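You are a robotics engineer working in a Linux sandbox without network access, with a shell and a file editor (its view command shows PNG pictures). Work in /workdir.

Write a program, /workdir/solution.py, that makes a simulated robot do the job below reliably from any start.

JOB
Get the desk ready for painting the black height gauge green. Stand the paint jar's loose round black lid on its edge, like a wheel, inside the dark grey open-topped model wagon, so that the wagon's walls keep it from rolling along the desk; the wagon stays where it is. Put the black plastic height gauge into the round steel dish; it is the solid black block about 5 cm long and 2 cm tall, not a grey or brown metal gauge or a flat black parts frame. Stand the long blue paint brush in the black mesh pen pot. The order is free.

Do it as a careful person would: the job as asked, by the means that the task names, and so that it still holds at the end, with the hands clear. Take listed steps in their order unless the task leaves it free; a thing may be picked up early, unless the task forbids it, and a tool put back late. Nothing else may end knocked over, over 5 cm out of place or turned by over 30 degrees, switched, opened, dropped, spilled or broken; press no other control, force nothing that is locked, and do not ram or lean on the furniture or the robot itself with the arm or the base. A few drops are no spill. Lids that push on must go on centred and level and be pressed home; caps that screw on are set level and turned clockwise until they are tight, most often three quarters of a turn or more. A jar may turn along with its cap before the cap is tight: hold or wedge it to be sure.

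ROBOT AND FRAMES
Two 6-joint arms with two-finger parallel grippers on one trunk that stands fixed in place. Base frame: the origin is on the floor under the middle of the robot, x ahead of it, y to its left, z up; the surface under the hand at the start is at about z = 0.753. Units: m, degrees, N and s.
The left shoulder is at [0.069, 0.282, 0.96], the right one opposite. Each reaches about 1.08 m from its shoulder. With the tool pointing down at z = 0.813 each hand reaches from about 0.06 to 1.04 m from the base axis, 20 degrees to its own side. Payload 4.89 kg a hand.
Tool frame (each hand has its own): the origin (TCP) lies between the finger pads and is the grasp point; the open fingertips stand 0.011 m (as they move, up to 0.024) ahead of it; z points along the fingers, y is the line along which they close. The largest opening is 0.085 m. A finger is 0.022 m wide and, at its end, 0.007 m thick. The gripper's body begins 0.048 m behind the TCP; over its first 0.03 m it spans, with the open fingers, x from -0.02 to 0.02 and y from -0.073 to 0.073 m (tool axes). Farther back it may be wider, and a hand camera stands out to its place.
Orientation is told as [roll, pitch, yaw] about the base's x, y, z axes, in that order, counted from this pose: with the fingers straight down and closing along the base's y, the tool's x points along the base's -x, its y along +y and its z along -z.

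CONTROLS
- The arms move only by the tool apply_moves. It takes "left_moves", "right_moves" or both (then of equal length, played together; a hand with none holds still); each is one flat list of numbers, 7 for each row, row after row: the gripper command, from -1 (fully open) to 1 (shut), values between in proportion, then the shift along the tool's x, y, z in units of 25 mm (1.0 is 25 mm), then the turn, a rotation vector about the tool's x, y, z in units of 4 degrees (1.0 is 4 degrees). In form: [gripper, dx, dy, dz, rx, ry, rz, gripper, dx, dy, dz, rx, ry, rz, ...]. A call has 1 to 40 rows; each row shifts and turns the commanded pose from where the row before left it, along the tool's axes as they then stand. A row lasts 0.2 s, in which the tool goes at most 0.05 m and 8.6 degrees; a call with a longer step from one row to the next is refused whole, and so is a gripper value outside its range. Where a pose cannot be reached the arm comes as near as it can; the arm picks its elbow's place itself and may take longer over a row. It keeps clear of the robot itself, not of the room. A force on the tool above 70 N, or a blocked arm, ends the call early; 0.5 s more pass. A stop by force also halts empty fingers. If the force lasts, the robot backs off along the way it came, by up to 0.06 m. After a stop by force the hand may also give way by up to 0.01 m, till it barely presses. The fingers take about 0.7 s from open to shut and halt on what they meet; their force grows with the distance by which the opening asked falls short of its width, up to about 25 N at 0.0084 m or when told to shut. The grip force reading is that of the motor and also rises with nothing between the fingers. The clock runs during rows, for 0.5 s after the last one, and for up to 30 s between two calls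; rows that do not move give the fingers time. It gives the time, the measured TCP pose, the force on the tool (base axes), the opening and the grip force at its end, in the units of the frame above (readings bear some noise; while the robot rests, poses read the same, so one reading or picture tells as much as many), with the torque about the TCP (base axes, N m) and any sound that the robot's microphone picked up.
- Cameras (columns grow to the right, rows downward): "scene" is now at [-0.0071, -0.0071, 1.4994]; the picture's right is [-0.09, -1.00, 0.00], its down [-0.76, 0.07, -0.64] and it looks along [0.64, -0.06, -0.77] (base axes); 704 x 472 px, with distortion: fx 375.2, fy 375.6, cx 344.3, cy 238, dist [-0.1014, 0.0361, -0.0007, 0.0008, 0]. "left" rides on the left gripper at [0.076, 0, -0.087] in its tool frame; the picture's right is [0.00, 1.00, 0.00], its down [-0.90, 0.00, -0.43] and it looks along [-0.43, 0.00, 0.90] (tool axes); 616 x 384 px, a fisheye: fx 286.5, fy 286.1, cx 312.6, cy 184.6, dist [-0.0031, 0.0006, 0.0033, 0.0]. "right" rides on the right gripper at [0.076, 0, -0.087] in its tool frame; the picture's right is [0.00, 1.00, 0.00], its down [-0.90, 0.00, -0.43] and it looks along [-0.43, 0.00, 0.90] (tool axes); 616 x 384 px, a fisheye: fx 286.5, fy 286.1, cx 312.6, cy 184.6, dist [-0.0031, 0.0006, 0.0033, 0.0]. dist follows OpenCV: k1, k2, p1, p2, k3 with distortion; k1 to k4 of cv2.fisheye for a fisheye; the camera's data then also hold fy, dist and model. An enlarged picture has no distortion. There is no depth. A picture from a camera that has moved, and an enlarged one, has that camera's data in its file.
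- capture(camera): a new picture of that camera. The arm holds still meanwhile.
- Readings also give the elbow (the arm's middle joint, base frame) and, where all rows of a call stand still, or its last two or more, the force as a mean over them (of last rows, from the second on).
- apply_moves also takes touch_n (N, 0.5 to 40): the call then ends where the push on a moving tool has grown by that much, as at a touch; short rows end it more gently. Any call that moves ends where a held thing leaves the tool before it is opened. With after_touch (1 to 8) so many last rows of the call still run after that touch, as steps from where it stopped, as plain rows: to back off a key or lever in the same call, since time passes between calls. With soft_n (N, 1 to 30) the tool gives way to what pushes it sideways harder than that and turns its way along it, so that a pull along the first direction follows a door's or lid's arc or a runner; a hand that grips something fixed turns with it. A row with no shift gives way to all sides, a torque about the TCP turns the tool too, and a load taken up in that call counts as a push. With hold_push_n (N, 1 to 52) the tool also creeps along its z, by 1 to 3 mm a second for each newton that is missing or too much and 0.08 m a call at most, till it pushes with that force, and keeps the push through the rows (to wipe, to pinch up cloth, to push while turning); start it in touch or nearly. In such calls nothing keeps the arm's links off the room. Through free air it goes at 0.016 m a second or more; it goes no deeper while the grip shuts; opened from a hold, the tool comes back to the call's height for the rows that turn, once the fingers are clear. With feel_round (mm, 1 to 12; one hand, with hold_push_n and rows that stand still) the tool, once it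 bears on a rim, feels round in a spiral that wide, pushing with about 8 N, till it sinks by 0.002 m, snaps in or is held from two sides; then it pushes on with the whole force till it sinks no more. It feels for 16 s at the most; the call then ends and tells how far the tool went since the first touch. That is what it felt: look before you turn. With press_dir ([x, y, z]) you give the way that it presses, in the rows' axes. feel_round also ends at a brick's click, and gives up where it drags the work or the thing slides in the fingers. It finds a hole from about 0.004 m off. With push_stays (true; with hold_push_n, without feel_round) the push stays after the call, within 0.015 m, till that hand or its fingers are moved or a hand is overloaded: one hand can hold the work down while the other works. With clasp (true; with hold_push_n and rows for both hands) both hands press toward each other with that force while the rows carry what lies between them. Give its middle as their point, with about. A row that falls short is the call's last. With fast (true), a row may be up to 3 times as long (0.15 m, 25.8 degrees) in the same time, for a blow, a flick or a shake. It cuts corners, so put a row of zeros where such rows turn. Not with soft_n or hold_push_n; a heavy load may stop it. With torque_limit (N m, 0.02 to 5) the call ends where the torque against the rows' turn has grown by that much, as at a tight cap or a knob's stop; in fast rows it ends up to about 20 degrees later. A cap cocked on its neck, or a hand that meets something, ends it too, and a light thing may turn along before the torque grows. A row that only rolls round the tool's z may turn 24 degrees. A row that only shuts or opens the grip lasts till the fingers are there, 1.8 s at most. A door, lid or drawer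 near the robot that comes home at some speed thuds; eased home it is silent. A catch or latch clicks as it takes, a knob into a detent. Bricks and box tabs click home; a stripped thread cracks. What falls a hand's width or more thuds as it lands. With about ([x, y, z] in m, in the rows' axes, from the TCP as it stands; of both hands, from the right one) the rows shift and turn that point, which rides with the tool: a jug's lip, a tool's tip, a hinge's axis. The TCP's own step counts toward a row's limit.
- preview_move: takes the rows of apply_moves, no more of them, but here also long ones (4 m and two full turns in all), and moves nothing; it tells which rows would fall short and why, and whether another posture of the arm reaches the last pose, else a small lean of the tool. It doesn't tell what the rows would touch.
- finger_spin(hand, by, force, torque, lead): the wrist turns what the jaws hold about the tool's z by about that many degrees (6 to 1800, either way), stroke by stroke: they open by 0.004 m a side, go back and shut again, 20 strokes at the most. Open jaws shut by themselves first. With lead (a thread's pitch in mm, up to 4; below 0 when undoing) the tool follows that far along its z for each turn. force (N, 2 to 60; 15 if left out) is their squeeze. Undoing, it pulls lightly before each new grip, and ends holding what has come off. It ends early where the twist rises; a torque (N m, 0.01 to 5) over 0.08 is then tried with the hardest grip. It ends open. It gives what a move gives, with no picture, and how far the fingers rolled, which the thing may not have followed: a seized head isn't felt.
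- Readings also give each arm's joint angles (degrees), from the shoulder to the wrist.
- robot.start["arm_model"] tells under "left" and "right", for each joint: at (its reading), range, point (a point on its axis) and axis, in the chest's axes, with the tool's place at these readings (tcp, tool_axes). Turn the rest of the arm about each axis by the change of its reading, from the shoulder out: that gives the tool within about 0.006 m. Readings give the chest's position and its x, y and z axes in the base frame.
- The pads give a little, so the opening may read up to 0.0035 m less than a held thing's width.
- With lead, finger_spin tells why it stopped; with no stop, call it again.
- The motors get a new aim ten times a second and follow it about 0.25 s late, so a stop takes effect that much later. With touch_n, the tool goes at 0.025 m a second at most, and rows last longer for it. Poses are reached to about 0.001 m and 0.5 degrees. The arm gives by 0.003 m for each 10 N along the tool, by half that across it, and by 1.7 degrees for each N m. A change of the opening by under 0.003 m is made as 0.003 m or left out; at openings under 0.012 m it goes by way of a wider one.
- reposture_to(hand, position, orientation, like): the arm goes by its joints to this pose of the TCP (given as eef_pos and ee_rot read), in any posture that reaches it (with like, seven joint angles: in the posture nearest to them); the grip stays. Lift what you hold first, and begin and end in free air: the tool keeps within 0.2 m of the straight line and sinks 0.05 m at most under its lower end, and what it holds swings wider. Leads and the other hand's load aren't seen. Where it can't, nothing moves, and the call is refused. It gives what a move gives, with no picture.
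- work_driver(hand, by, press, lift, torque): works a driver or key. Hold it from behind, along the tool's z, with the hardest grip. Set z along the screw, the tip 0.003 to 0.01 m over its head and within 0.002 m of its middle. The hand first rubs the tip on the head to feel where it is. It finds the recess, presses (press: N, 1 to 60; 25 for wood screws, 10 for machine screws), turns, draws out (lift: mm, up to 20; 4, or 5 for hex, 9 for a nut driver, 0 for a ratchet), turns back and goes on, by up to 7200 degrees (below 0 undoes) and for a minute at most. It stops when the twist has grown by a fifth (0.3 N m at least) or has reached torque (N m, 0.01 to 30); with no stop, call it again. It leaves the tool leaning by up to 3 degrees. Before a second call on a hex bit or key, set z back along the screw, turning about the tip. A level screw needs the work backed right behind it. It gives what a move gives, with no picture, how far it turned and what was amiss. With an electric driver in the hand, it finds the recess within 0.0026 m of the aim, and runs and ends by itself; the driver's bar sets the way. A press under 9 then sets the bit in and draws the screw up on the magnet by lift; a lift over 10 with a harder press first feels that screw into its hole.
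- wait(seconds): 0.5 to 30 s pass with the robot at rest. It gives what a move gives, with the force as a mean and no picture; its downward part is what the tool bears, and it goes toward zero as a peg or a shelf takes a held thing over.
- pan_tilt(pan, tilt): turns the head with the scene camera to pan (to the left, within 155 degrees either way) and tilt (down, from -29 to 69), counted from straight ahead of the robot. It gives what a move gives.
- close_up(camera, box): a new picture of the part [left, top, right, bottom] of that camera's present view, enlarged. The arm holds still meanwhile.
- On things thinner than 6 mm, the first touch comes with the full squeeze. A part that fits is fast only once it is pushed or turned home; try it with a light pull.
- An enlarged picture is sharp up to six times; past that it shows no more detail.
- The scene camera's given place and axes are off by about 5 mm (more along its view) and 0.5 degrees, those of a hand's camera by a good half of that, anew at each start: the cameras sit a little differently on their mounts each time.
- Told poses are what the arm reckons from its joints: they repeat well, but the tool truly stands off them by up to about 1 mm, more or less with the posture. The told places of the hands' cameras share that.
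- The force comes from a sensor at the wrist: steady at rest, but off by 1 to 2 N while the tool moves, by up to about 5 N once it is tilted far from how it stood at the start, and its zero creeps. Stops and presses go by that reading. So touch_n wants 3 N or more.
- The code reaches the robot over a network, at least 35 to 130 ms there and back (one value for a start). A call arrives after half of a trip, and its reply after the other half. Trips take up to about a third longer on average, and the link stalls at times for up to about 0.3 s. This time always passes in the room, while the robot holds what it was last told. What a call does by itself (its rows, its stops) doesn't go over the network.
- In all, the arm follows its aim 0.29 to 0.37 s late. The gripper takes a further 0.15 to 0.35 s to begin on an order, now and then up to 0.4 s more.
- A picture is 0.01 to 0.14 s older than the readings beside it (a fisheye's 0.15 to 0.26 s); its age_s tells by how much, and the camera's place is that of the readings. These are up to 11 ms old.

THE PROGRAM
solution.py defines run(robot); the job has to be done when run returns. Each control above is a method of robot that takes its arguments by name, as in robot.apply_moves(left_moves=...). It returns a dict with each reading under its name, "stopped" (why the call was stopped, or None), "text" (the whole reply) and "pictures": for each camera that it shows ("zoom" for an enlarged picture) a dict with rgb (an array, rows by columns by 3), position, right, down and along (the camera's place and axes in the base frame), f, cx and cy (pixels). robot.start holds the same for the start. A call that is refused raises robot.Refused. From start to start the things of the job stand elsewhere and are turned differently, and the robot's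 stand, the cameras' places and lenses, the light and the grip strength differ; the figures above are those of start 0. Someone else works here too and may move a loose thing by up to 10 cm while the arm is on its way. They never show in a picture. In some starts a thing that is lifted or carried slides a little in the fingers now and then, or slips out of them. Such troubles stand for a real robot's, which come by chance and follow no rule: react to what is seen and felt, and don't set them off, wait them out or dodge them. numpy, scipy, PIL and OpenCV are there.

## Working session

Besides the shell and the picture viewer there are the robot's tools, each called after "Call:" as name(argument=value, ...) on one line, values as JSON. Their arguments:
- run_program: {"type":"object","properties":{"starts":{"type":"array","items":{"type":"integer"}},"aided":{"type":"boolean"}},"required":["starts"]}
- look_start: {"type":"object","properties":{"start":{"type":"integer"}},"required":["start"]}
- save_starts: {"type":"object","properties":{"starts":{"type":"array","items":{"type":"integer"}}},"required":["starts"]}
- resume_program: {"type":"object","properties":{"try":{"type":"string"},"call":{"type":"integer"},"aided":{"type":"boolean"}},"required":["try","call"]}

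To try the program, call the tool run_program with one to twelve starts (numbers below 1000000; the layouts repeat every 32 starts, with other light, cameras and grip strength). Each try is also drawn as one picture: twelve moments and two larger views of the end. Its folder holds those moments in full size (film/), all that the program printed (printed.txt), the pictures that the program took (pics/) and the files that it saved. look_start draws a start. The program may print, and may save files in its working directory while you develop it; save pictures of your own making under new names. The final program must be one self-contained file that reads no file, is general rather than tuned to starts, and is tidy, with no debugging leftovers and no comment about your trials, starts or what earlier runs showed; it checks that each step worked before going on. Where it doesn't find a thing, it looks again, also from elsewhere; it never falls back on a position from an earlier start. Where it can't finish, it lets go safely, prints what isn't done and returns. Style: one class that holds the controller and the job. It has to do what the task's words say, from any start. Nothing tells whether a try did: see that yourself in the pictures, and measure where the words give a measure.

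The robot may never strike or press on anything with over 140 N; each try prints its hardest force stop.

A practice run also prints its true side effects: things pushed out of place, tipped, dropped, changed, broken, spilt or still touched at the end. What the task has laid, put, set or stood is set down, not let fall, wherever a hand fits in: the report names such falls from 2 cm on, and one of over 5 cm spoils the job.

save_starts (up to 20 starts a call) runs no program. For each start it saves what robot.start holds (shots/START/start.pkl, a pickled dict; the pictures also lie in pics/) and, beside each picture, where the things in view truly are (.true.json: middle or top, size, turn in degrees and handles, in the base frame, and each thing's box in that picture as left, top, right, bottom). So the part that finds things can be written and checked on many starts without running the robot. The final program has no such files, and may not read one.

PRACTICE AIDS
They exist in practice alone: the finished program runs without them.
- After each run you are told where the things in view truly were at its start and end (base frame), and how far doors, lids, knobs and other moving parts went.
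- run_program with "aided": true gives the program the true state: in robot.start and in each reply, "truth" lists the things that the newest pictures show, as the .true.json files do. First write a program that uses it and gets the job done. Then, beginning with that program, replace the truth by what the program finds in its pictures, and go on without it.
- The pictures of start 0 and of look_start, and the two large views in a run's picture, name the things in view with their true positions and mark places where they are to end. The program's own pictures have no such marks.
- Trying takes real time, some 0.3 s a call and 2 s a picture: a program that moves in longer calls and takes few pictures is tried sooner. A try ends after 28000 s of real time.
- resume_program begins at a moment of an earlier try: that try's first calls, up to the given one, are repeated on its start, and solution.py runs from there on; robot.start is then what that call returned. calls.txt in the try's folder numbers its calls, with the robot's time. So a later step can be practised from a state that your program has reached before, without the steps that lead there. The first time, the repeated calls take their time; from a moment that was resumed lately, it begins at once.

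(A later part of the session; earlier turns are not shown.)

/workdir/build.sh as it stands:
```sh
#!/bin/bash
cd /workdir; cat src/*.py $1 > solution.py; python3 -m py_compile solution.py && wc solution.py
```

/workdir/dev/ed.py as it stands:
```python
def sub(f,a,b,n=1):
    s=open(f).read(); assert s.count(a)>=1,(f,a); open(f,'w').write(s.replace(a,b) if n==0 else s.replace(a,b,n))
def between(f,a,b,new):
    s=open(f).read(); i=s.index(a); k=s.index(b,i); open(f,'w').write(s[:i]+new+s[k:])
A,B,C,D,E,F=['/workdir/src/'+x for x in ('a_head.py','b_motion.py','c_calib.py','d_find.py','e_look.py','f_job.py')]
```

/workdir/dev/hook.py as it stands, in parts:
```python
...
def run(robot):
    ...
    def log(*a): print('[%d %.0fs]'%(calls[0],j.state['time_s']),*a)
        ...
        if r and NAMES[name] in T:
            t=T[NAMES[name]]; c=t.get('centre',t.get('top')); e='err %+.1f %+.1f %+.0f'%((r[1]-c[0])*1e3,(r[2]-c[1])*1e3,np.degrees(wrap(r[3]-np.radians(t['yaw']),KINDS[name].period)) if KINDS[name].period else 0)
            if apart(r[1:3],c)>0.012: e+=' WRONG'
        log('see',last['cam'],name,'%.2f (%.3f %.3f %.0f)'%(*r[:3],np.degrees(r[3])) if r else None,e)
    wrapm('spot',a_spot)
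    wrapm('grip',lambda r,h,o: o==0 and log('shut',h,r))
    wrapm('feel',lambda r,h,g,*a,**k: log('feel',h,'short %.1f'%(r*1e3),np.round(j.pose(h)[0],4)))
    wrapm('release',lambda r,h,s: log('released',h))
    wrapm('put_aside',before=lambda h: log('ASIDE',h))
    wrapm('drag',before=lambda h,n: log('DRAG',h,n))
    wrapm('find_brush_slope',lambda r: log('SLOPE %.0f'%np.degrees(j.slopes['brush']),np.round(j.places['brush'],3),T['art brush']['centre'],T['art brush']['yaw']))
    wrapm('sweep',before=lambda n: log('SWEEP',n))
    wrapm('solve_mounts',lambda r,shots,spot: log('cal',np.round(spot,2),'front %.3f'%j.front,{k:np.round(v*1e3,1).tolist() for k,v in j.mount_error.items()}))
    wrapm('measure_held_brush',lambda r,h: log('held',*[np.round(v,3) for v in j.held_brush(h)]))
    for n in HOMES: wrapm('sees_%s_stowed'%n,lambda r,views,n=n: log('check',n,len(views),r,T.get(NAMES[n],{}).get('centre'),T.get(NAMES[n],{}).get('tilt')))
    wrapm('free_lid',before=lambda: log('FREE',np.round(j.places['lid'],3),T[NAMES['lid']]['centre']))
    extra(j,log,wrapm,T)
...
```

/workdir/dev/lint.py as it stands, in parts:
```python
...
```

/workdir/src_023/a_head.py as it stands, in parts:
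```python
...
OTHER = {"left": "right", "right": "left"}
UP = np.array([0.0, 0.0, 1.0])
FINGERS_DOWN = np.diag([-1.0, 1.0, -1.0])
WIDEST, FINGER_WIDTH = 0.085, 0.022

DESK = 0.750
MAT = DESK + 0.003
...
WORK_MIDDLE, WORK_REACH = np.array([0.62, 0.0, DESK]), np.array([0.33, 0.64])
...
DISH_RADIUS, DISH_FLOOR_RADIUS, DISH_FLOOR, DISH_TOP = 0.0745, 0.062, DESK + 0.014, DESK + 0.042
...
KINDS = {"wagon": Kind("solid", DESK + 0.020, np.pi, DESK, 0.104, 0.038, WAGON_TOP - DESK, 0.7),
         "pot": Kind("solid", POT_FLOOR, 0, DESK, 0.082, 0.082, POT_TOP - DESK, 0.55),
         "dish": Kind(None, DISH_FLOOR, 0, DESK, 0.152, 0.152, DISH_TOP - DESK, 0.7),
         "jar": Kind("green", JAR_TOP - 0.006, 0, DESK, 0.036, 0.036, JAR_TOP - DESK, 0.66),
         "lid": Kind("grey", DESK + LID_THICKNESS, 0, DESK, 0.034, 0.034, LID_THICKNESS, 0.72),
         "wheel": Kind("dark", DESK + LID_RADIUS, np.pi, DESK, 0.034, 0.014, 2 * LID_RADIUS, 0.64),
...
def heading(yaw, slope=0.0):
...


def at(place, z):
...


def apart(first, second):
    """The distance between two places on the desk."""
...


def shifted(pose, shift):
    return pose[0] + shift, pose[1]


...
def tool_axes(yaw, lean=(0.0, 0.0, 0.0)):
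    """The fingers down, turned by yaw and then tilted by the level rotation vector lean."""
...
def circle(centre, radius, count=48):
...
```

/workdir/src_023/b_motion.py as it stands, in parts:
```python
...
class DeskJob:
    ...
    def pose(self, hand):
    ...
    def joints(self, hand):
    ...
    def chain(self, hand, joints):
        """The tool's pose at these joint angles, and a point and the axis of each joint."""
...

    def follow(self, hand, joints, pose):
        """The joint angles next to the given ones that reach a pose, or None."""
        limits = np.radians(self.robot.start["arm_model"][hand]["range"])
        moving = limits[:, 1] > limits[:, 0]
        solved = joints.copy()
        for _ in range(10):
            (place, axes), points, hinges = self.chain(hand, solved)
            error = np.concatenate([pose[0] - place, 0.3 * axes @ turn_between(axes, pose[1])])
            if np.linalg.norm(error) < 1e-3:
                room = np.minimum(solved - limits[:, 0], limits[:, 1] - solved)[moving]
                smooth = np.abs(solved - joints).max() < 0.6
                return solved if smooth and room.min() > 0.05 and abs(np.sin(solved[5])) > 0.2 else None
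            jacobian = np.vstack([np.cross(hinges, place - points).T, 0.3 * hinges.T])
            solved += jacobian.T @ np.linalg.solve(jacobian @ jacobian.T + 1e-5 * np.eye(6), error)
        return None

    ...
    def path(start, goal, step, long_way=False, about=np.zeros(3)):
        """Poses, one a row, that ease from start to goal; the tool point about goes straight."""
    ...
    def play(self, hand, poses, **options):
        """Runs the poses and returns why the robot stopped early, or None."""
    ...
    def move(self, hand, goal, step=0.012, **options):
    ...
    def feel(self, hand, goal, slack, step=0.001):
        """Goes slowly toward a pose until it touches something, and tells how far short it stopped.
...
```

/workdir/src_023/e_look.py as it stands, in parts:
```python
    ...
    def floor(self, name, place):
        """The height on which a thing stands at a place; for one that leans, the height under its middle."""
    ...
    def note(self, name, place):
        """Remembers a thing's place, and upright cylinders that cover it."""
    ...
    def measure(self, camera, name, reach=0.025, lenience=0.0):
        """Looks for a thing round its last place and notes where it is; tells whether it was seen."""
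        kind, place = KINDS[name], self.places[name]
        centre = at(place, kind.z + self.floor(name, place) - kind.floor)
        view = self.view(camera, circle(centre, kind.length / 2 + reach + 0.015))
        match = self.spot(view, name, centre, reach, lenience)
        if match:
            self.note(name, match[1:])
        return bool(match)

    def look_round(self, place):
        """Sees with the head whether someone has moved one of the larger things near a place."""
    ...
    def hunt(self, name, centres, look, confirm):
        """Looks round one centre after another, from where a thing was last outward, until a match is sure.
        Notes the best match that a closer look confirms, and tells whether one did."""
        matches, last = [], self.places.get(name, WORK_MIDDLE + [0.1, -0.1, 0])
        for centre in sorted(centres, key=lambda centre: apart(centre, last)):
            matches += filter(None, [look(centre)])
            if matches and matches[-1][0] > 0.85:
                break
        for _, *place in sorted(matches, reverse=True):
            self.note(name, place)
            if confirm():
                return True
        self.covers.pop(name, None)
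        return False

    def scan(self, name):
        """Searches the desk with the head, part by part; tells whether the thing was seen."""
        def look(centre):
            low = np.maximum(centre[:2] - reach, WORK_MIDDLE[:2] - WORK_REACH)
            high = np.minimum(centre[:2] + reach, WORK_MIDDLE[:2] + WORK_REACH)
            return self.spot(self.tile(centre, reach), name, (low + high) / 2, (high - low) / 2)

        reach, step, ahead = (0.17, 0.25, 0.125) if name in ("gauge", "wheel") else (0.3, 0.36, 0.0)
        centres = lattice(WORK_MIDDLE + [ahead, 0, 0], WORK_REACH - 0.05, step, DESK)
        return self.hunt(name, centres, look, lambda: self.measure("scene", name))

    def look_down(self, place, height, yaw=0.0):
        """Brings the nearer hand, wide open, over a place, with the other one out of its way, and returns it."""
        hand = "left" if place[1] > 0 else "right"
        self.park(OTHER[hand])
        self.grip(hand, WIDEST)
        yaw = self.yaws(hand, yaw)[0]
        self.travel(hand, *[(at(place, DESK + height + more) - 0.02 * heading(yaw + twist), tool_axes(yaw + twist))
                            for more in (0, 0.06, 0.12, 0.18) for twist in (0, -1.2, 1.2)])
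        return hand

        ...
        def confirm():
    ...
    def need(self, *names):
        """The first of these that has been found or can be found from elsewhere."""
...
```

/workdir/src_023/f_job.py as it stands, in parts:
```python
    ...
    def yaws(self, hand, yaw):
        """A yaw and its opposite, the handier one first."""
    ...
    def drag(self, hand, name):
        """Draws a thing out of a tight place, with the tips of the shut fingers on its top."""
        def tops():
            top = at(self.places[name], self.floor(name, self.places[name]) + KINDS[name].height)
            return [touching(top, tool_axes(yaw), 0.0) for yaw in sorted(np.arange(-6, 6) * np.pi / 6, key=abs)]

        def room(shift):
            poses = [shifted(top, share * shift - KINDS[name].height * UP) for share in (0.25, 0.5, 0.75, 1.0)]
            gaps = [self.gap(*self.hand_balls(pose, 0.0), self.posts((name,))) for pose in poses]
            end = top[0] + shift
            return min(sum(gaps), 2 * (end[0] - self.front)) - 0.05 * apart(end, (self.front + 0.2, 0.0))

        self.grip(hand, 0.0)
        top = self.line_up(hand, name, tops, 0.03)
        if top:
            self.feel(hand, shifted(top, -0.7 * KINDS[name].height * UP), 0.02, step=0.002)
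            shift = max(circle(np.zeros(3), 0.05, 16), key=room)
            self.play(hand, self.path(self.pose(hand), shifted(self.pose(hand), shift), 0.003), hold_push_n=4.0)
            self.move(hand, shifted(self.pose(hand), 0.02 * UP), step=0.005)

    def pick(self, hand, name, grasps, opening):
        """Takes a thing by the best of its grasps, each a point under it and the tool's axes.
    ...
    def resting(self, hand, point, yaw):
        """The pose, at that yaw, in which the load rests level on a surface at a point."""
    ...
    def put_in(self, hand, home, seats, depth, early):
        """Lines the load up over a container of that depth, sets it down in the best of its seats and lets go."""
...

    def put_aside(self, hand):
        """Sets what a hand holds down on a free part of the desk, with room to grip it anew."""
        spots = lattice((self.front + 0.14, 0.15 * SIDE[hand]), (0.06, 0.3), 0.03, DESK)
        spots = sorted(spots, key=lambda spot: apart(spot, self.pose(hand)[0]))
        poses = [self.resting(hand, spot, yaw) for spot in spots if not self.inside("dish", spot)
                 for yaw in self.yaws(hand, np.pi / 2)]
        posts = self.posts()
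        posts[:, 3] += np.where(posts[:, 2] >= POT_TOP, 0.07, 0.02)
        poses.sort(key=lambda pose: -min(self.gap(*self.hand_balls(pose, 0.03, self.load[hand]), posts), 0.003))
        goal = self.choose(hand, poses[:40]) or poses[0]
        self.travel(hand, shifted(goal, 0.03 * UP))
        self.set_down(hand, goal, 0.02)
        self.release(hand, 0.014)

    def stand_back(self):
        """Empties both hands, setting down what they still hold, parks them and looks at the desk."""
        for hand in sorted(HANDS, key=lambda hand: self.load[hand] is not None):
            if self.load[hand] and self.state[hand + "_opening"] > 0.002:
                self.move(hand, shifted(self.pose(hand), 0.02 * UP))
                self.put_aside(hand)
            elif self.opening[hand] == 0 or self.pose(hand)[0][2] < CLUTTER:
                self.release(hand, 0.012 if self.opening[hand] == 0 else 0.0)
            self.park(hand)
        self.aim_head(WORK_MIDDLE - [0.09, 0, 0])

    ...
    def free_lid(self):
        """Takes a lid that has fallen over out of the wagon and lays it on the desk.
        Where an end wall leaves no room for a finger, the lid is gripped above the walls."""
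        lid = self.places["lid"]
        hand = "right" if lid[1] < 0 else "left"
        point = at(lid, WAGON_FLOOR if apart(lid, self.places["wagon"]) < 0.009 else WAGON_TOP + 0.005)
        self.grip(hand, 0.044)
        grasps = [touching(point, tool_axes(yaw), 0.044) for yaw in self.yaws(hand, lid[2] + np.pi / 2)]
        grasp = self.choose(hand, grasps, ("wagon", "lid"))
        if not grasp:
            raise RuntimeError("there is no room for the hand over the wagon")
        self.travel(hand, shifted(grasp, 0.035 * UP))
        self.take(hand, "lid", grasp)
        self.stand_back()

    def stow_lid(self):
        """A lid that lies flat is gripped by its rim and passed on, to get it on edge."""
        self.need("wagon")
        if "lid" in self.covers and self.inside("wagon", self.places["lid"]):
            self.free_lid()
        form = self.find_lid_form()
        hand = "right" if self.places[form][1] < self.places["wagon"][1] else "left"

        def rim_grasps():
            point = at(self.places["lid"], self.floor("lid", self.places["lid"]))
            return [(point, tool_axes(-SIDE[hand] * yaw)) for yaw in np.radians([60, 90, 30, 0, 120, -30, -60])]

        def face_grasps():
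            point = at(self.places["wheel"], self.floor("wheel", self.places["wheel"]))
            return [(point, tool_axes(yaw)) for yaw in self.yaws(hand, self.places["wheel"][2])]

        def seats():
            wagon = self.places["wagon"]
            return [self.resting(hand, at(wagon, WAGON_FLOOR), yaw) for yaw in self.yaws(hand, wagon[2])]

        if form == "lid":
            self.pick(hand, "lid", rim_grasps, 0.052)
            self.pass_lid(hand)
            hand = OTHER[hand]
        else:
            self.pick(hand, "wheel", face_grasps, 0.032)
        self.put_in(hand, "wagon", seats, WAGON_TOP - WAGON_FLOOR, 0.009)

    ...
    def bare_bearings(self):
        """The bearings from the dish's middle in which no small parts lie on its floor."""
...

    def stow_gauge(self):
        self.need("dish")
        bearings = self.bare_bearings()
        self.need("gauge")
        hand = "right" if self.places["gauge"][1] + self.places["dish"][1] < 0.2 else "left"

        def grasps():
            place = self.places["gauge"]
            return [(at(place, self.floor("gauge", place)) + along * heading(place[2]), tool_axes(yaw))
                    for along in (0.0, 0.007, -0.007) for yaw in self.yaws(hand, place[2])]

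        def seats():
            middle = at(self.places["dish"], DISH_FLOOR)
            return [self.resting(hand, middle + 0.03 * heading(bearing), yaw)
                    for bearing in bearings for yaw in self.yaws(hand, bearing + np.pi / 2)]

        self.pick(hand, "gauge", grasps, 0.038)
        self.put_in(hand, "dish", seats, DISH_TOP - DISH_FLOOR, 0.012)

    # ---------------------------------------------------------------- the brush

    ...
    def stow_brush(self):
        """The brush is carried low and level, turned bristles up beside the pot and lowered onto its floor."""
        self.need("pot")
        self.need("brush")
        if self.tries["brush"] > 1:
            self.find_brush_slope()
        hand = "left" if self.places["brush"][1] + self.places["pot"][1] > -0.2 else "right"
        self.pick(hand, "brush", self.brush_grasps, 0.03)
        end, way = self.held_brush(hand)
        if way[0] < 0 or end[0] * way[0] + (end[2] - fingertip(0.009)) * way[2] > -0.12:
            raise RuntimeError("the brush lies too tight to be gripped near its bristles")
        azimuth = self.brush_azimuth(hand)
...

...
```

```bash
cd /workdir; cat > /tmp/e1.py <<'E'
exec(open('/workdir/dev/ed.py').read())
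sub(A,'''WIDEST, FINGER_WIDTH = 0.085, 0.022
''','''WIDEST, FINGER_WIDTH = 0.085, 0.022
ARM_REACH = 0.86
''')
sub(B,'''    def follow(self, hand, joints, pose):''','''    def stretch(self, hand, place):
        """How far a place on the desk is from the upright axis about which an arm swings."""
        return apart(place, self.chain(hand, self.joints(hand))[1][0])

    def hand_for(self, name, wanted):
        """The wanted hand, unless a thing is beyond its easy reach and nearer to the other one."""
        return min(wanted, OTHER[wanted], key=lambda hand: max(self.stretch(hand, self.places[name]), ARM_REACH))

    def follow(self, hand, joints, pose):''')
sub(A,'''def shifted(pose, shift):''','''def side_of(place):
    return "left" if place[1] > 0 else "right"


def shifted(pose, shift):''')
sub(E,'''notes where it is; tells whether it was seen."""
        kind, place''','''notes where it is; returns its score, or 0 if it is unseen."""
        kind, place''')
sub(E,'''        return bool(match)

    def look_round''','''        return match[0] if match else 0.0

    def look_round''')
between(E,'''        """Looks round one centre after another''','''    def scan(self''','''        """Looks round one centre after another, from where a thing was last outward, and takes a closer look
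        at each match, until one is sure. Notes the best of them and tells whether there was any."""
        matches, last = [], self.places.get(name, WORK_MIDDLE + [0.1, -0.1, 0])
        for match in filter(None, map(look, sorted(centres, key=lambda centre: apart(centre, last)))):
            self.note(name, match[1:])
            matches.append((confirm(), *self.places[name]))
            del self.covers[name]
            if matches[-1][0] > 0.85:
                break
        score, *place = max(matches, default=[0.0])
        if score:
            self.note(name, place)
        return score > 0

''')
sub(E,'''hand = "left" if place[1] > 0 else "right"''','''hand = side_of(place)''')
sub(F,'''hand = "right" if lid[1] < 0 else "left"''','''hand = side_of(lid)''')
sub(F,'''hand = "right" if self.places[form][1] < self.places["wagon"][1] else "left"''','''hand = self.hand_for(form, side_of(self.places[form] - self.places["wagon"]))''')
sub(F,'''hand = "left" if self.places["brush"][1] + self.places["pot"][1] > -0.2 else "right"''','''hand = self.hand_for("brush", side_of(self.places["brush"] + self.places["pot"] + [0, 0.2, 0]))''')
sub(F,'''        if top:
            self.feel(hand, shifted(top, -0.7 * KINDS[name].height * UP), 0.02, step=0.002)
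            shift = max(circle(np.zeros(3), 0.05, 16), key=room)
            self.play(hand, self.path(self.pose(hand), shifted(self.pose(hand), shift), 0.003), hold_push_n=4.0)
            self.move(hand, shifted(self.pose(hand), 0.02 * UP), step=0.005)
''','''        if not top:
            self.misses[name].append(self.places[name])
            raise RuntimeError(f"the {hand} hand cannot get at the {name}")
        self.feel(hand, shifted(top, -0.7 * KINDS[name].height * UP), 0.02, step=0.002)
        shift = max(circle(np.zeros(3), 0.05, 16), key=room)
        self.play(hand, self.path(self.pose(hand), shifted(self.pose(hand), shift), 0.003), hold_push_n=4.0)
        self.move(hand, shifted(self.pose(hand), 0.02 * UP), step=0.005)
''')
sub(F,'''    def put_aside(self, hand):
        """Sets what a hand holds down on a free part of the desk, with room to grip it anew."""''','''    def put_aside(self, hand, near):
        """Sets what a hand holds down on a free part of the desk near a place, with room to grip it anew."""''')
sub(F,'''apart(spot, self.pose(hand)[0]))''','''apart(spot, near))''')
sub(F,'''                self.put_aside(hand)''','''                self.put_aside(hand, self.pose(hand)[0])''')
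between(F,'''    def stow_gauge(self):''','''    # ---------------------------------------------------------------- the brush''','''    def pick_gauge(self):
        """Takes the gauge, if possible with the hand on the dish's side, and returns the hand."""
        def grasps():
            place = self.places["gauge"]
            return [(at(place, self.floor("gauge", place)) + along * heading(place[2]), tool_axes(yaw))
                    for along in (0.0, 0.007, -0.007) for yaw in self.yaws(hand, place[2])]

        hand = self.hand_for(self.need("gauge"), side_of(self.places["dish"]))
        self.pick(hand, "gauge", grasps, 0.038)
        return hand

    def stow_gauge(self):
        """Where no hand reaches both the gauge and the dish, the gauge is first brought to the desk's middle."""
        def seats():
            middle = at(self.places["dish"], DISH_FLOOR)
            return [self.resting(hand, middle + 0.03 * heading(bearing), yaw)
                    for bearing in bearings for yaw in self.yaws(hand, bearing + np.pi / 2)]

        self.need("dish")
        bearings = self.bare_bearings()
        hand = self.pick_gauge()
        if self.hand_for("dish", hand) != hand:
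            self.put_aside(hand, WORK_MIDDLE)
            self.stand_back()
            hand = self.pick_gauge()
        self.put_in(hand, "dish", seats, DISH_TOP - DISH_FLOOR, 0.012)

''')
sub(F,'''side_of(self.places["brush"] + self.places["pot"] + [0, 0.2, 0])''','''side_of(self.places["pot"])''')
sub('/workdir/dev/hook.py',"before=lambda h: log('ASIDE',h)","before=lambda h,n: log('ASIDE',h)")
E
python3 /tmp/e1.py; ./build.sh dev/hook.py; python3 dev/lint.py; awk 'length>120' src/*.py; diff -r src_023 src | head -150
```

```text
 1564 10021 86640 solution.py
extra unused {'log', 'wrapm', 'j', 'T'}
sees_lid_stowed unused {'row'}
a_spot unused {'centre', 'view', 'lenience'}
__getattr__ unused {'s'}
diff -r src_023/a_head.py src/a_head.py
21a22
> ARM_REACH = 0.86
96a98,101
> 
> 
> def side_of(place):
>     return "left" if place[1] > 0 else "right"
diff -r src_023/b_motion.py src/b_motion.py
56a57,64
>     def stretch(self, hand, place):
>         """How far a place on the desk is from the upright axis about which an arm swings."""
>         return apart(place, self.chain(hand, self.joints(hand))[1][0])
> 
>     def hand_for(self, name, wanted):
>         """The wanted hand, unless a thing is beyond its easy reach and nearer to the other one."""
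>         return min(wanted, OTHER[wanted], key=lambda hand: max(self.stretch(hand, self.places[name]), ARM_REACH))
> 
diff -r src_023/d_find.py src/d_find.py
20c20,21
<         """Maps of how black, grey, dark, solid, blue, green, warm and light each pixel is, for things near a spot."""
---
>         """Maps of how black, grey, dark, solid, blue, green, warm and light each pixel is, and of whether it is
>         close to a gaudy patch, for things near a spot."""
41a43,44
>         orange = ramp((red - green) / (red + green + 10), 0.22, 0.27) * ramp(shade, 0.65, 0.85)
>         gaudy = ndimage.minimum_filter(orange, int(0.007 / pixel))
43c46,47
<                 "blue": slim * (1 - greenness), "green": greenness, "warm": warm, "light": light}
---
>                 "blue": slim * (1 - greenness), "green": greenness, "warm": warm, "light": light,
>                 "gaudy": ndimage.maximum_filter(gaudy, int(0.05 / pixel))}
141c145
<         around = 0.8 * self.sample(view, "solid", ring) + 2 * ramp(self.sample(view, "warm", ring), 0.52, 0.62)
---
>         around = 0.8 * self.sample(view, "solid", ring) + 1.5 * self.sample(view, "gaudy", ring)
diff -r src_023/e_look.py src/e_look.py
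60c60
<         """Looks for a thing round its last place and notes where it is; tells whether it was seen."""
---
>         """Looks for a thing round its last place and notes where it is; returns its score, or 0 if it is unseen."""
67c67
<         return bool(match)
---
>         return match[0] if match else 0.0
91,92c91,92
<         """Looks round one centre after another, from where a thing was last outward, until a match is sure.
<         Notes the best match that a closer look confirms, and tells whether one did."""
---
>         """Looks round one centre after another, from where a thing was last outward, and takes a closer look
>         at each match, until one is sure. Notes the best of them and tells whether there was any."""
94,96c94,98
<         for centre in sorted(centres, key=lambda centre: apart(centre, last)):
<             matches += filter(None, [look(centre)])
<             if matches and matches[-1][0] > 0.85:
---
>         for match in filter(None, map(look, sorted(centres, key=lambda centre: apart(centre, last)))):
>             self.note(name, match[1:])
>             matches.append((confirm(), *self.places[name]))
>             del self.covers[name]
>             if matches[-1][0] > 0.85:
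98c100,101
<         for _, *place in sorted(matches, reverse=True):
---
>         score, *place = max(matches, default=[0.0])
>         if score:
100,103c103
<             if confirm():
<                 return True
<         self.covers.pop(name, None)
<         return False
---
>         return score > 0
118c118
<         hand = "left" if place[1] > 0 else "right"
---
>         hand = side_of(place)
diff -r src_023/f_job.py src/f_job.py
56,60c56,62
<         if top:
<             self.feel(hand, shifted(top, -0.7 * KINDS[name].height * UP), 0.02, step=0.002)
<             shift = max(circle(np.zeros(3), 0.05, 16), key=room)
<             self.play(hand, self.path(self.pose(hand), shifted(self.pose(hand), shift), 0.003), hold_push_n=4.0)
<             self.move(hand, shifted(self.pose(hand), 0.02 * UP), step=0.005)
---
>         if not top:
>             self.misses[name].append(self.places[name])
>             raise RuntimeError(f"the {hand} hand cannot get at the {name}")
>         self.feel(hand, shifted(top, -0.7 * KINDS[name].height * UP), 0.02, step=0.002)
>         shift = max(circle(np.zeros(3), 0.05, 16), key=room)
>         self.play(hand, self.path(self.pose(hand), shifted(self.pose(hand), shift), 0.003), hold_push_n=4.0)
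>         self.move(hand, shifted(self.pose(hand), 0.02 * UP), step=0.005)
125,126c127,128
<     def put_aside(self, hand):
<         """Sets what a hand holds down on a free part of the desk, with room to grip it anew."""
---
>     def put_aside(self, hand, near):
>         """Sets what a hand holds down on a free part of the desk near a place, with room to grip it anew."""
128c130
<         spots = sorted(spots, key=lambda spot: apart(spot, self.pose(hand)[0]))
---
>         spots = sorted(spots, key=lambda spot: apart(spot, near))
144c146
<                 self.put_aside(hand)
---
>                 self.put_aside(hand, self.pose(hand)[0])
198c200
<         hand = "right" if lid[1] < 0 else "left"
---
>         hand = side_of(lid)
215c217
<         hand = "right" if self.places[form][1] < self.places["wagon"][1] else "left"
---
>         hand = self.hand_for(form, side_of(self.places[form] - self.places["wagon"]))
248,253c250,251
<     def stow_gauge(self):
<         self.need("dish")
<         bearings = self.bare_bearings()
<         self.need("gauge")
<         hand = "right" if self.places["gauge"][1] + self.places["dish"][1] < 0.2 else "left"
< 
---
>     def pick_gauge(self):
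>         """Takes the gauge, if possible with the hand on the dish's side, and returns the hand."""
258a257,262
>         hand = self.hand_for(self.need("gauge"), side_of(self.places["dish"]))
>         self.pick(hand, "gauge", grasps, 0.038)
>         return hand
> 
>     def stow_gauge(self):
>         """Where no hand reaches both the gauge and the dish, the gauge is first brought to the desk's middle."""
264c268,274
<         self.pick(hand, "gauge", grasps, 0.038)
---
>         self.need("dish")
>         bearings = self.bare_bearings()
>         hand = self.pick_gauge()
>         if self.hand_for("dish", hand) != hand:
>             self.put_aside(hand, WORK_MIDDLE)
>             self.stand_back()
>             hand = self.pick_gauge()
335c345
<         hand = "left" if self.places["brush"][1] + self.places["pot"][1] > -0.2 else "right"
---
>         hand = self.hand_for("brush", side_of(self.places["pot"]))
```

Call:
run_program(starts=[20,29,52,84,61,59], aided=true)

```text
start 20: the program ran to its end; ended at 604 s after 519 calls; force stops 0; side effects: none; picture: runs/025_start20/film.png
truly, at the start (base frame, m): green paint lid middle [0.382, 0.0, 0.755], turned -90.0 degrees; open wagon floor top [0.556, -0.001, 0.765], turned 55.0 degrees; black height gauge middle [0.786, 0.192, 0.763], turned 85.0 degrees; dish top [0.46, -0.488, 0.764], turned 0.0 degrees; art brush middle [0.437, 0.185, 0.755], turned 163.0 degrees; pen pot middle [0.503, 0.353, 0.799], turned -51.0 degrees; tweezers middle [0.703, 0.234, 0.757], turned -58.0 degrees; tweezers leg middle [0.705, 0.239, 0.757], turned to -0.0 degrees (shut 0.0, open 5.0); green paint jar middle [0.403, -0.24, 0.77], turned 139.0 degrees; open wagon middle [0.556, -0.001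, 0.767], turned 55.0 degrees; zip bag middle [0.813, -0.102, 0.754], its own corners [[0.786, -0.079, 0.753], [0.794, -0.131, 0.754], [0.839, -0.124, 0.754], [0.832, -0.073, 0.753]], 100% lying open; leaflet bag middle [0.832, -0.119, 0.753], its own corners [[0.792, -0.077, 0.753], [0.787, -0.155, 0.753], [0.871, -0.16, 0.753], [0.876, -0.083, 0.753]], 100% lying open; studded height gauge middle [0.766, -0.016, 0.759], turned -82.0 degrees; model shunter middle [0.71, -0.535, 0.794], turned -90.0 degrees; sprue offcut middle [0.45, -0.476, 0.765], turned 20.0 degrees; steel parts dish middle [0.46, -0.488, 0.771], turned 0.0 degrees
truly, at the end (base frame, m): green paint lid middle [0.552, -0.01, 0.781], turned 56.0 degrees; open wagon floor top [0.556, -0.001, 0.765], turned 55.0 degrees; black height gauge middle [0.451, -0.492, 0.773], turned 120.0 degrees; dish top [0.46, -0.488, 0.764], turned 0.0 degrees; art brush middle [0.507, 0.324, 0.847], turned -81.0 degrees; pen pot middle [0.503, 0.353, 0.799], turned -51.0 degrees; sprue offcut middle [0.433, -0.485, 0.765], turned 21.0 degrees; steel parts dish middle [0.46, -0.488, 0.771], turned 0.0 degrees; sprue offcut middle [0.444, -0.513, 0.765], turned 32.0 degrees
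truly, parts that move: tweezers leg turns from 0 (shut) to 5 (open) degrees: -0 at the start, -0 to -0 on the way, -0 at the end; number pad one key slides from 0 (shut) to 3 (open) mm: -0 at the start, -0 to -0 on the way, -0 at the end; number pad zero key slides from 0 (shut) to 3 (open) mm: -0 at the start, -0 to -0 on the way, -0 at the end; number pad four key slides from 0 (shut) to 3 (open) mm: -0 at the start, -0 to -0 on the way, -0 at the end; number pad two key slides from 0 (shut) to 3 (open) mm: -0 at the start, -0 to -0 on the way, -0 at the end; speed knob turns from 0 (shut) to 270 (open) degrees: 0 at the start, 0 to 0 on the way, 0 at the end; direction slider slides from 0 (shut) to 18 (open) mm: 18 at the start, 18 to 18 on the way, 18 at the end; throttle power key slides from 0 (shut) to 2 (open) mm: -0 at the start, -0 to -0 on the way, -0 at the end

start 29: the program ran to its end; ended at 211 s after 159 calls; force stops 0; side effects: none; picture: runs/025_start29/film.png
truly, at the start (base frame, m): green paint lid middle [0.432, 0.0, 0.755], turned -90.0 degrees; open wagon floor top [0.607, -0.016, 0.765], turned 84.0 degrees; black height gauge middle [0.76, -0.143, 0.763], turned -17.0 degrees; dish top [0.549, -0.269, 0.764], turned -81.0 degrees; art brush middle [0.466, 0.209, 0.755], turned 112.0 degrees; pen pot middle [0.622, 0.415, 0.799], turned -151.0 degrees; tweezers middle [0.753, 0.234, 0.757], turned -58.0 degrees; tweezers leg middle [0.755, 0.239, 0.757], turned to -0.0 degrees (shut 0.0, open 5.0); steel parts dish middle [0.549, -0.269, 0.771], turned -81.0 degrees; green paint jar middle [0.485, -0.106, 0.77], turned -105.0 degrees; open wagon middle [0.607, -0.016, 0.767], turned 84.0 degrees
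truly, at the end (base frame, m): green paint lid middle [0.607, -0.016, 0.781], turned -96.0 degrees; open wagon floor top [0.607, -0.016, 0.765], turned 84.0 degrees; black height gauge middle [0.522, -0.25, 0.774], turned 60.0 degrees; dish top [0.549, -0.269, 0.764], turned -81.0 degrees; art brush middle [0.621, 0.385, 0.847], turned -84.0 degrees; pen pot middle [0.622, 0.415, 0.799], turned -151.0 degrees
truly, parts that move: tweezers leg turns from 0 (shut) to 5 (open) degrees: -0 at the start, -0 to -0 on the way, -0 at the end; keyboard fn key slides from 0 (shut) to 4 (open) mm: -0 at the start, -0 to -0 on the way, -0 at the end; keyboard second alt key slides from 0 (shut) to 4 (open) mm: -0 at the start, -0 to -0 on the way, -0 at the end; keyboard menu key slides from 0 (shut) to 4 (open) mm: -0 at the start, -0 to -0 on the way, -0 at the end; ink pad lid turns from 0 (shut) to 178 (open) degrees: 178 at the start, 178 to 178 on the way, 178 at the end; scale tare button slides from 0 (shut) to 2 (open) mm: -0 at the start, -0 to -0 on the way, -0 at the end

start 52: the program ran to its end; ended at 274 s after 198 calls; force stops 0; side effects: none; picture: runs/025_start52/film.png
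truly, at the start (base frame, m): green paint lid middle [0.382, 0.0, 0.755], turned -90.0 degrees; open wagon floor top [0.556, -0.001, 0.765], turned 55.0 degrees; black height gauge middle [0.786, 0.192, 0.763], turned 85.0 degrees; dish top [0.46, -0.488, 0.764], turned 0.0 degrees; art brush middle [0.437, 0.185, 0.755], turned 163.0 degrees; pen pot middle [0.503, 0.353, 0.799], turned -51.0 degrees; open wagon middle [0.556, -0.001, 0.767], turned 55.0 degrees; green paint jar middle [0.403, -0.24, 0.77], turned 139.0 degrees; studded height gauge middle [0.766, -0.016, 0.759], turned -82.0 degrees; zip bag middle [0.813, -0.102, 0.754], its own corners [[0.786, -0.079, 0.753], [0.794, -0.131, 0.754], [0.839, -0.124, 0.754], [0.832, -0.073, 0.753]], 100% lying open; scratched height gauge middle [0.745, 0.019, 0.759], turned 180.0 degrees; leaflet bag middle [0.832, -0.119, 0.753], its own corners [[0.792, -0.077, 0.753], [0.787, -0.155, 0.753], [0.871, -0.16, 0.753], [0.876, -0.083, 0.753]], 100% lying open; grey height gauge middle [0.786, 0.026, 0.76], turned -53.0 degrees; half used sprue middle [0.845, -0.035, 0.754], turned -53.0 degrees; brown height gauge middle [0.82, 0.029, 0.761], turned 0.0 degrees; plain box sprue middle [0.857, -0.024, 0.757], turned -78.0 degrees
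truly, at the end (base frame, m): green paint lid middle [0.558, -0.001, 0.781], turned -125.0 degrees; open wagon floor top [0.556, -0.001, 0.765], turned 55.0 degrees; black height gauge middle [0.478, -0.467, 0.774], turned 135.0 degrees; dish top [0.46, -0.488, 0.764], turned 0.0 degrees; art brush middle [0.508, 0.324, 0.846], turned -80.0 degrees; pen pot middle [0.503, 0.353, 0.799], turned -51.0 degrees; steel parts dish middle [0.46, -0.488, 0.771], turned 0.0 degrees
truly, parts that move: tweezers leg turns from 0 (shut) to 5 (open) degrees: -0 at the start, -0 to -0 on the way, -0 at the end; number pad one key slides from 0 (shut) to 3 (open) mm: -0 at the start, -0 to -0 on the way, -0 at the end; number pad zero key slides from 0 (shut) to 3 (open) mm: -0 at the start, -0 to -0 on the way, -0 at the end; number pad four key slides from 0 (shut) to 3 (open) mm: -0 at the start, -0 to -0 on the way, -0 at the end; speed knob turns from 0 (shut) to 270 (open) degrees: 0 at the start, 0 to 0 on the way, 0 at the end; direction slider slides from 0 (shut) to 18 (open) mm: 18 at the start, 18 to 18 on the way, 18 at the end; throttle power key slides from 0 (shut) to 2 (open) mm: -0 at the start, -0 to -0 on the way, -0 at the end; ink pad lid turns from 0 (shut) to 178 (open) degrees: 178 at the start, 178 to 178 on the way, 178 at the end

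start 84: the program ran to its end; ended at 281 s after 201 calls; force stops 0; side effects: none; picture: runs/025_start84/film.png
truly, at the start (base frame, m): green paint lid middle [0.382, 0.0, 0.755], turned -90.0 degrees; open wagon floor top [0.556, -0.001, 0.765], turned 55.0 degrees; black height gauge middle [0.786, 0.192, 0.763], turned 85.0 degrees; dish top [0.46, -0.488, 0.764], turned 0.0 degrees; art brush middle [0.437, 0.185, 0.755], turned 163.0 degrees; pen pot middle [0.503, 0.353, 0.799], turned -51.0 degrees; green paint jar middle [0.403, -0.24, 0.77], turned 139.0 degrees; tweezers middle [0.703, 0.234, 0.757], turned -58.0 degrees; tweezers leg middle [0.705, 0.239, 0.757], turned to -0.0 degrees (shut 0.0, open 5.0); open wagon middle [0.556, -0.001, 0.767], turned 55.0 degrees
truly, at the end (base frame, m): green paint lid middle [0.558, -0.001, 0.781], turned -124.0 degrees; open wagon floor top [0.556, -0.001, 0.765], turned 55.0 degrees; black height gauge middle [0.484, -0.474, 0.774], turned 120.0 degrees; dish top [0.46, -0.488, 0.764], turned 0.0 degrees; art brush middle [0.508, 0.324, 0.846], turned -80.0 degrees; pen pot middle [0.503, 0.353, 0.799], turned -51.0 degrees; steel parts dish middle [0.46, -0.488, 0.771], turned 0.0 degrees; sprue offcut middle [0.468, -0.5, 0.765], turned 35.0 degrees
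truly, parts that move: tweezers leg turns from 0 (shut) to 5 (open) degrees: -0 at the start, -0 to -0 on the way, -0 at the end; number pad one key slides from 0 (shut) to 3 (open) mm: -0 at the start, -0 to -0 on the way, -0 at the end; number pad zero key slides from 0 (shut) to 3 (open) mm: -0 at the start, -0 to -0 on the way, -0 at the end; number pad four key slides from 0 (shut) to 3 (open) mm: -0 at the start, -0 to -0 on the way, -0 at the end; number pad two key slides from 0 (shut) to 3 (open) mm: -0 at the start, -0 to -0 on the way, -0 at the end; speed knob turns from 0 (shut) to 270 (open) degrees: 0 at the start, 0 to 0 on the way, 0 at the end; direction slider slides from 0 (shut) to 18 (open) mm: 18 at the start, 18 to 18 on the way, 18 at the end; throttle power key slides from 0 (shut) to 2 (open) mm: -0 at the start, -0 to -0 on the way, -0 at the end

start 61: the program ran to its end; ended at 230 s after 185 calls; force stops 0; side effects: none; picture: runs/025_start61/film.png
truly, at the start (base frame, m): green paint lid middle [0.432, 0.0, 0.755], turned -90.0 degrees; open wagon floor top [0.607, -0.016, 0.765], turned 84.0 degrees; black height gauge middle [0.76, -0.143, 0.763], turned -17.0 degrees; dish top [0.549, -0.269, 0.764], turned -81.0 degrees; art brush middle [0.466, 0.209, 0.755], turned 112.0 degrees; pen pot middle [0.622, 0.415, 0.799], turned -151.0 degrees; steel parts dish middle [0.549, -0.269, 0.771], turned -81.0 degrees; green paint jar middle [0.485, -0.106, 0.77], turned -105.0 degrees; open wagon middle [0.607, -0.016, 0.767], turned 84.0 degrees; model shunter middle [0.76, -0.535, 0.794], turned -90.0 degrees
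truly, at the end (base frame, m): green paint lid middle [0.608, -0.019, 0.781], turned -101.0 degrees; open wagon floor top [0.607, -0.016, 0.765], turned 84.0 degrees; black height gauge middle [0.573, -0.291, 0.774], turned 45.0 degrees; dish top [0.549, -0.269, 0.764], turned -81.0 degrees; art brush middle [0.621, 0.385, 0.847], turned -82.0 degrees; pen pot middle [0.622, 0.415, 0.799], turned -151.0 degrees
truly, parts that move: tweezers leg turns from 0 (shut) to 5 (open) degrees: -0 at the start, -0 to -0 on the way, -0 at the end; keyboard fn key slides from 0 (shut) to 4 (open) mm: -0 at the start, -0 to -0 on the way, -0 at the end; keyboard second alt key slides from 0 (shut) to 4 (open) mm: -0 at the start, -0 to -0 on the way, -0 at the end; keyboard menu key slides from 0 (shut) to 4 (open) mm: -0 at the start, -0 to -0 on the way, -0 at the end; ink pad lid turns from 0 (shut) to 178 (open) degrees: 178 at the start, 178 to 178 on the way, 178 at the end; scale tare button slides from 0 (shut) to 2 (open) mm: -0 at the start, -0 to -0 on the way, -0 at the end

start 59: the program ran to its end; ended at 210 s after 153 calls; force stops 0; side effects: none; picture: runs/025_start59/film.png
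truly, at the start (base frame, m): green paint lid middle [0.432, 0.05, 0.755], turned -90.0 degrees; open wagon floor top [0.592, 0.029, 0.765], turned -144.0 degrees; black height gauge middle [0.707, 0.111, 0.763], turned 3.0 degrees; dish top [0.493, -0.387, 0.764], turned -145.0 degrees; art brush middle [0.651, 0.325, 0.755], turned 99.0 degrees; pen pot middle [0.483, 0.426, 0.799], turned 13.0 degrees; green paint jar middle [0.468, -0.202, 0.77], turned -59.0 degrees; tweezers middle [0.753, 0.284, 0.757], turned -58.0 degrees; small screwdriver middle [0.79, 0.605, 0.754], turned 28.0 degrees; tweezers leg middle [0.755, 0.289, 0.757], turned to -0.0 degrees (shut 0.0, open 5.0); rubber stamp middle [0.635, 0.69, 0.788], turned -90.0 degrees; open wagon middle [0.592, 0.029, 0.767], turned -144.0 degrees; cross screwdriver middle [0.87, 0.46, 0.765], turned -4.0 degrees; pencil middle [0.91, 0.425, 0.754], turned 1.0 degrees
truly, at the end (base frame, m): green paint lid middle [0.593, 0.03, 0.781], turned -144.0 degrees; open wagon floor top [0.592, 0.029, 0.765], turned -144.0 degrees; black height gauge middle [0.5, -0.357, 0.774], turned -15.0 degrees; dish top [0.493, -0.387, 0.764], turned -145.0 degrees; art brush middle [0.489, 0.397, 0.847], turned -75.0 degrees; pen pot middle [0.483, 0.426, 0.799], turned 13.0 degrees; steel parts dish middle [0.493, -0.387, 0.771], turned -145.0 degrees
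truly, parts that move: tweezers leg turns from 0 (shut) to 5 (open) degrees: -0 at the start, -0 to -0 on the way, -0 at the end; speed knob turns from 0 (shut) to 270 (open) degrees: 0 at the start, 0 to 0 on the way, 0 at the end; direction slider slides from 0 (shut) to 18 (open) mm: 18 at the start, 18 to 18 on the way, 18 at the end; throttle power key slides from 0 (shut) to 2 (open) mm: -0 at the start, -0 to -0 on the way, -0 at the end; ink pad lid turns from 0 (shut) to 178 (open) degrees: 178 at the start, 178 to 178 on the way, 178 at the end
```

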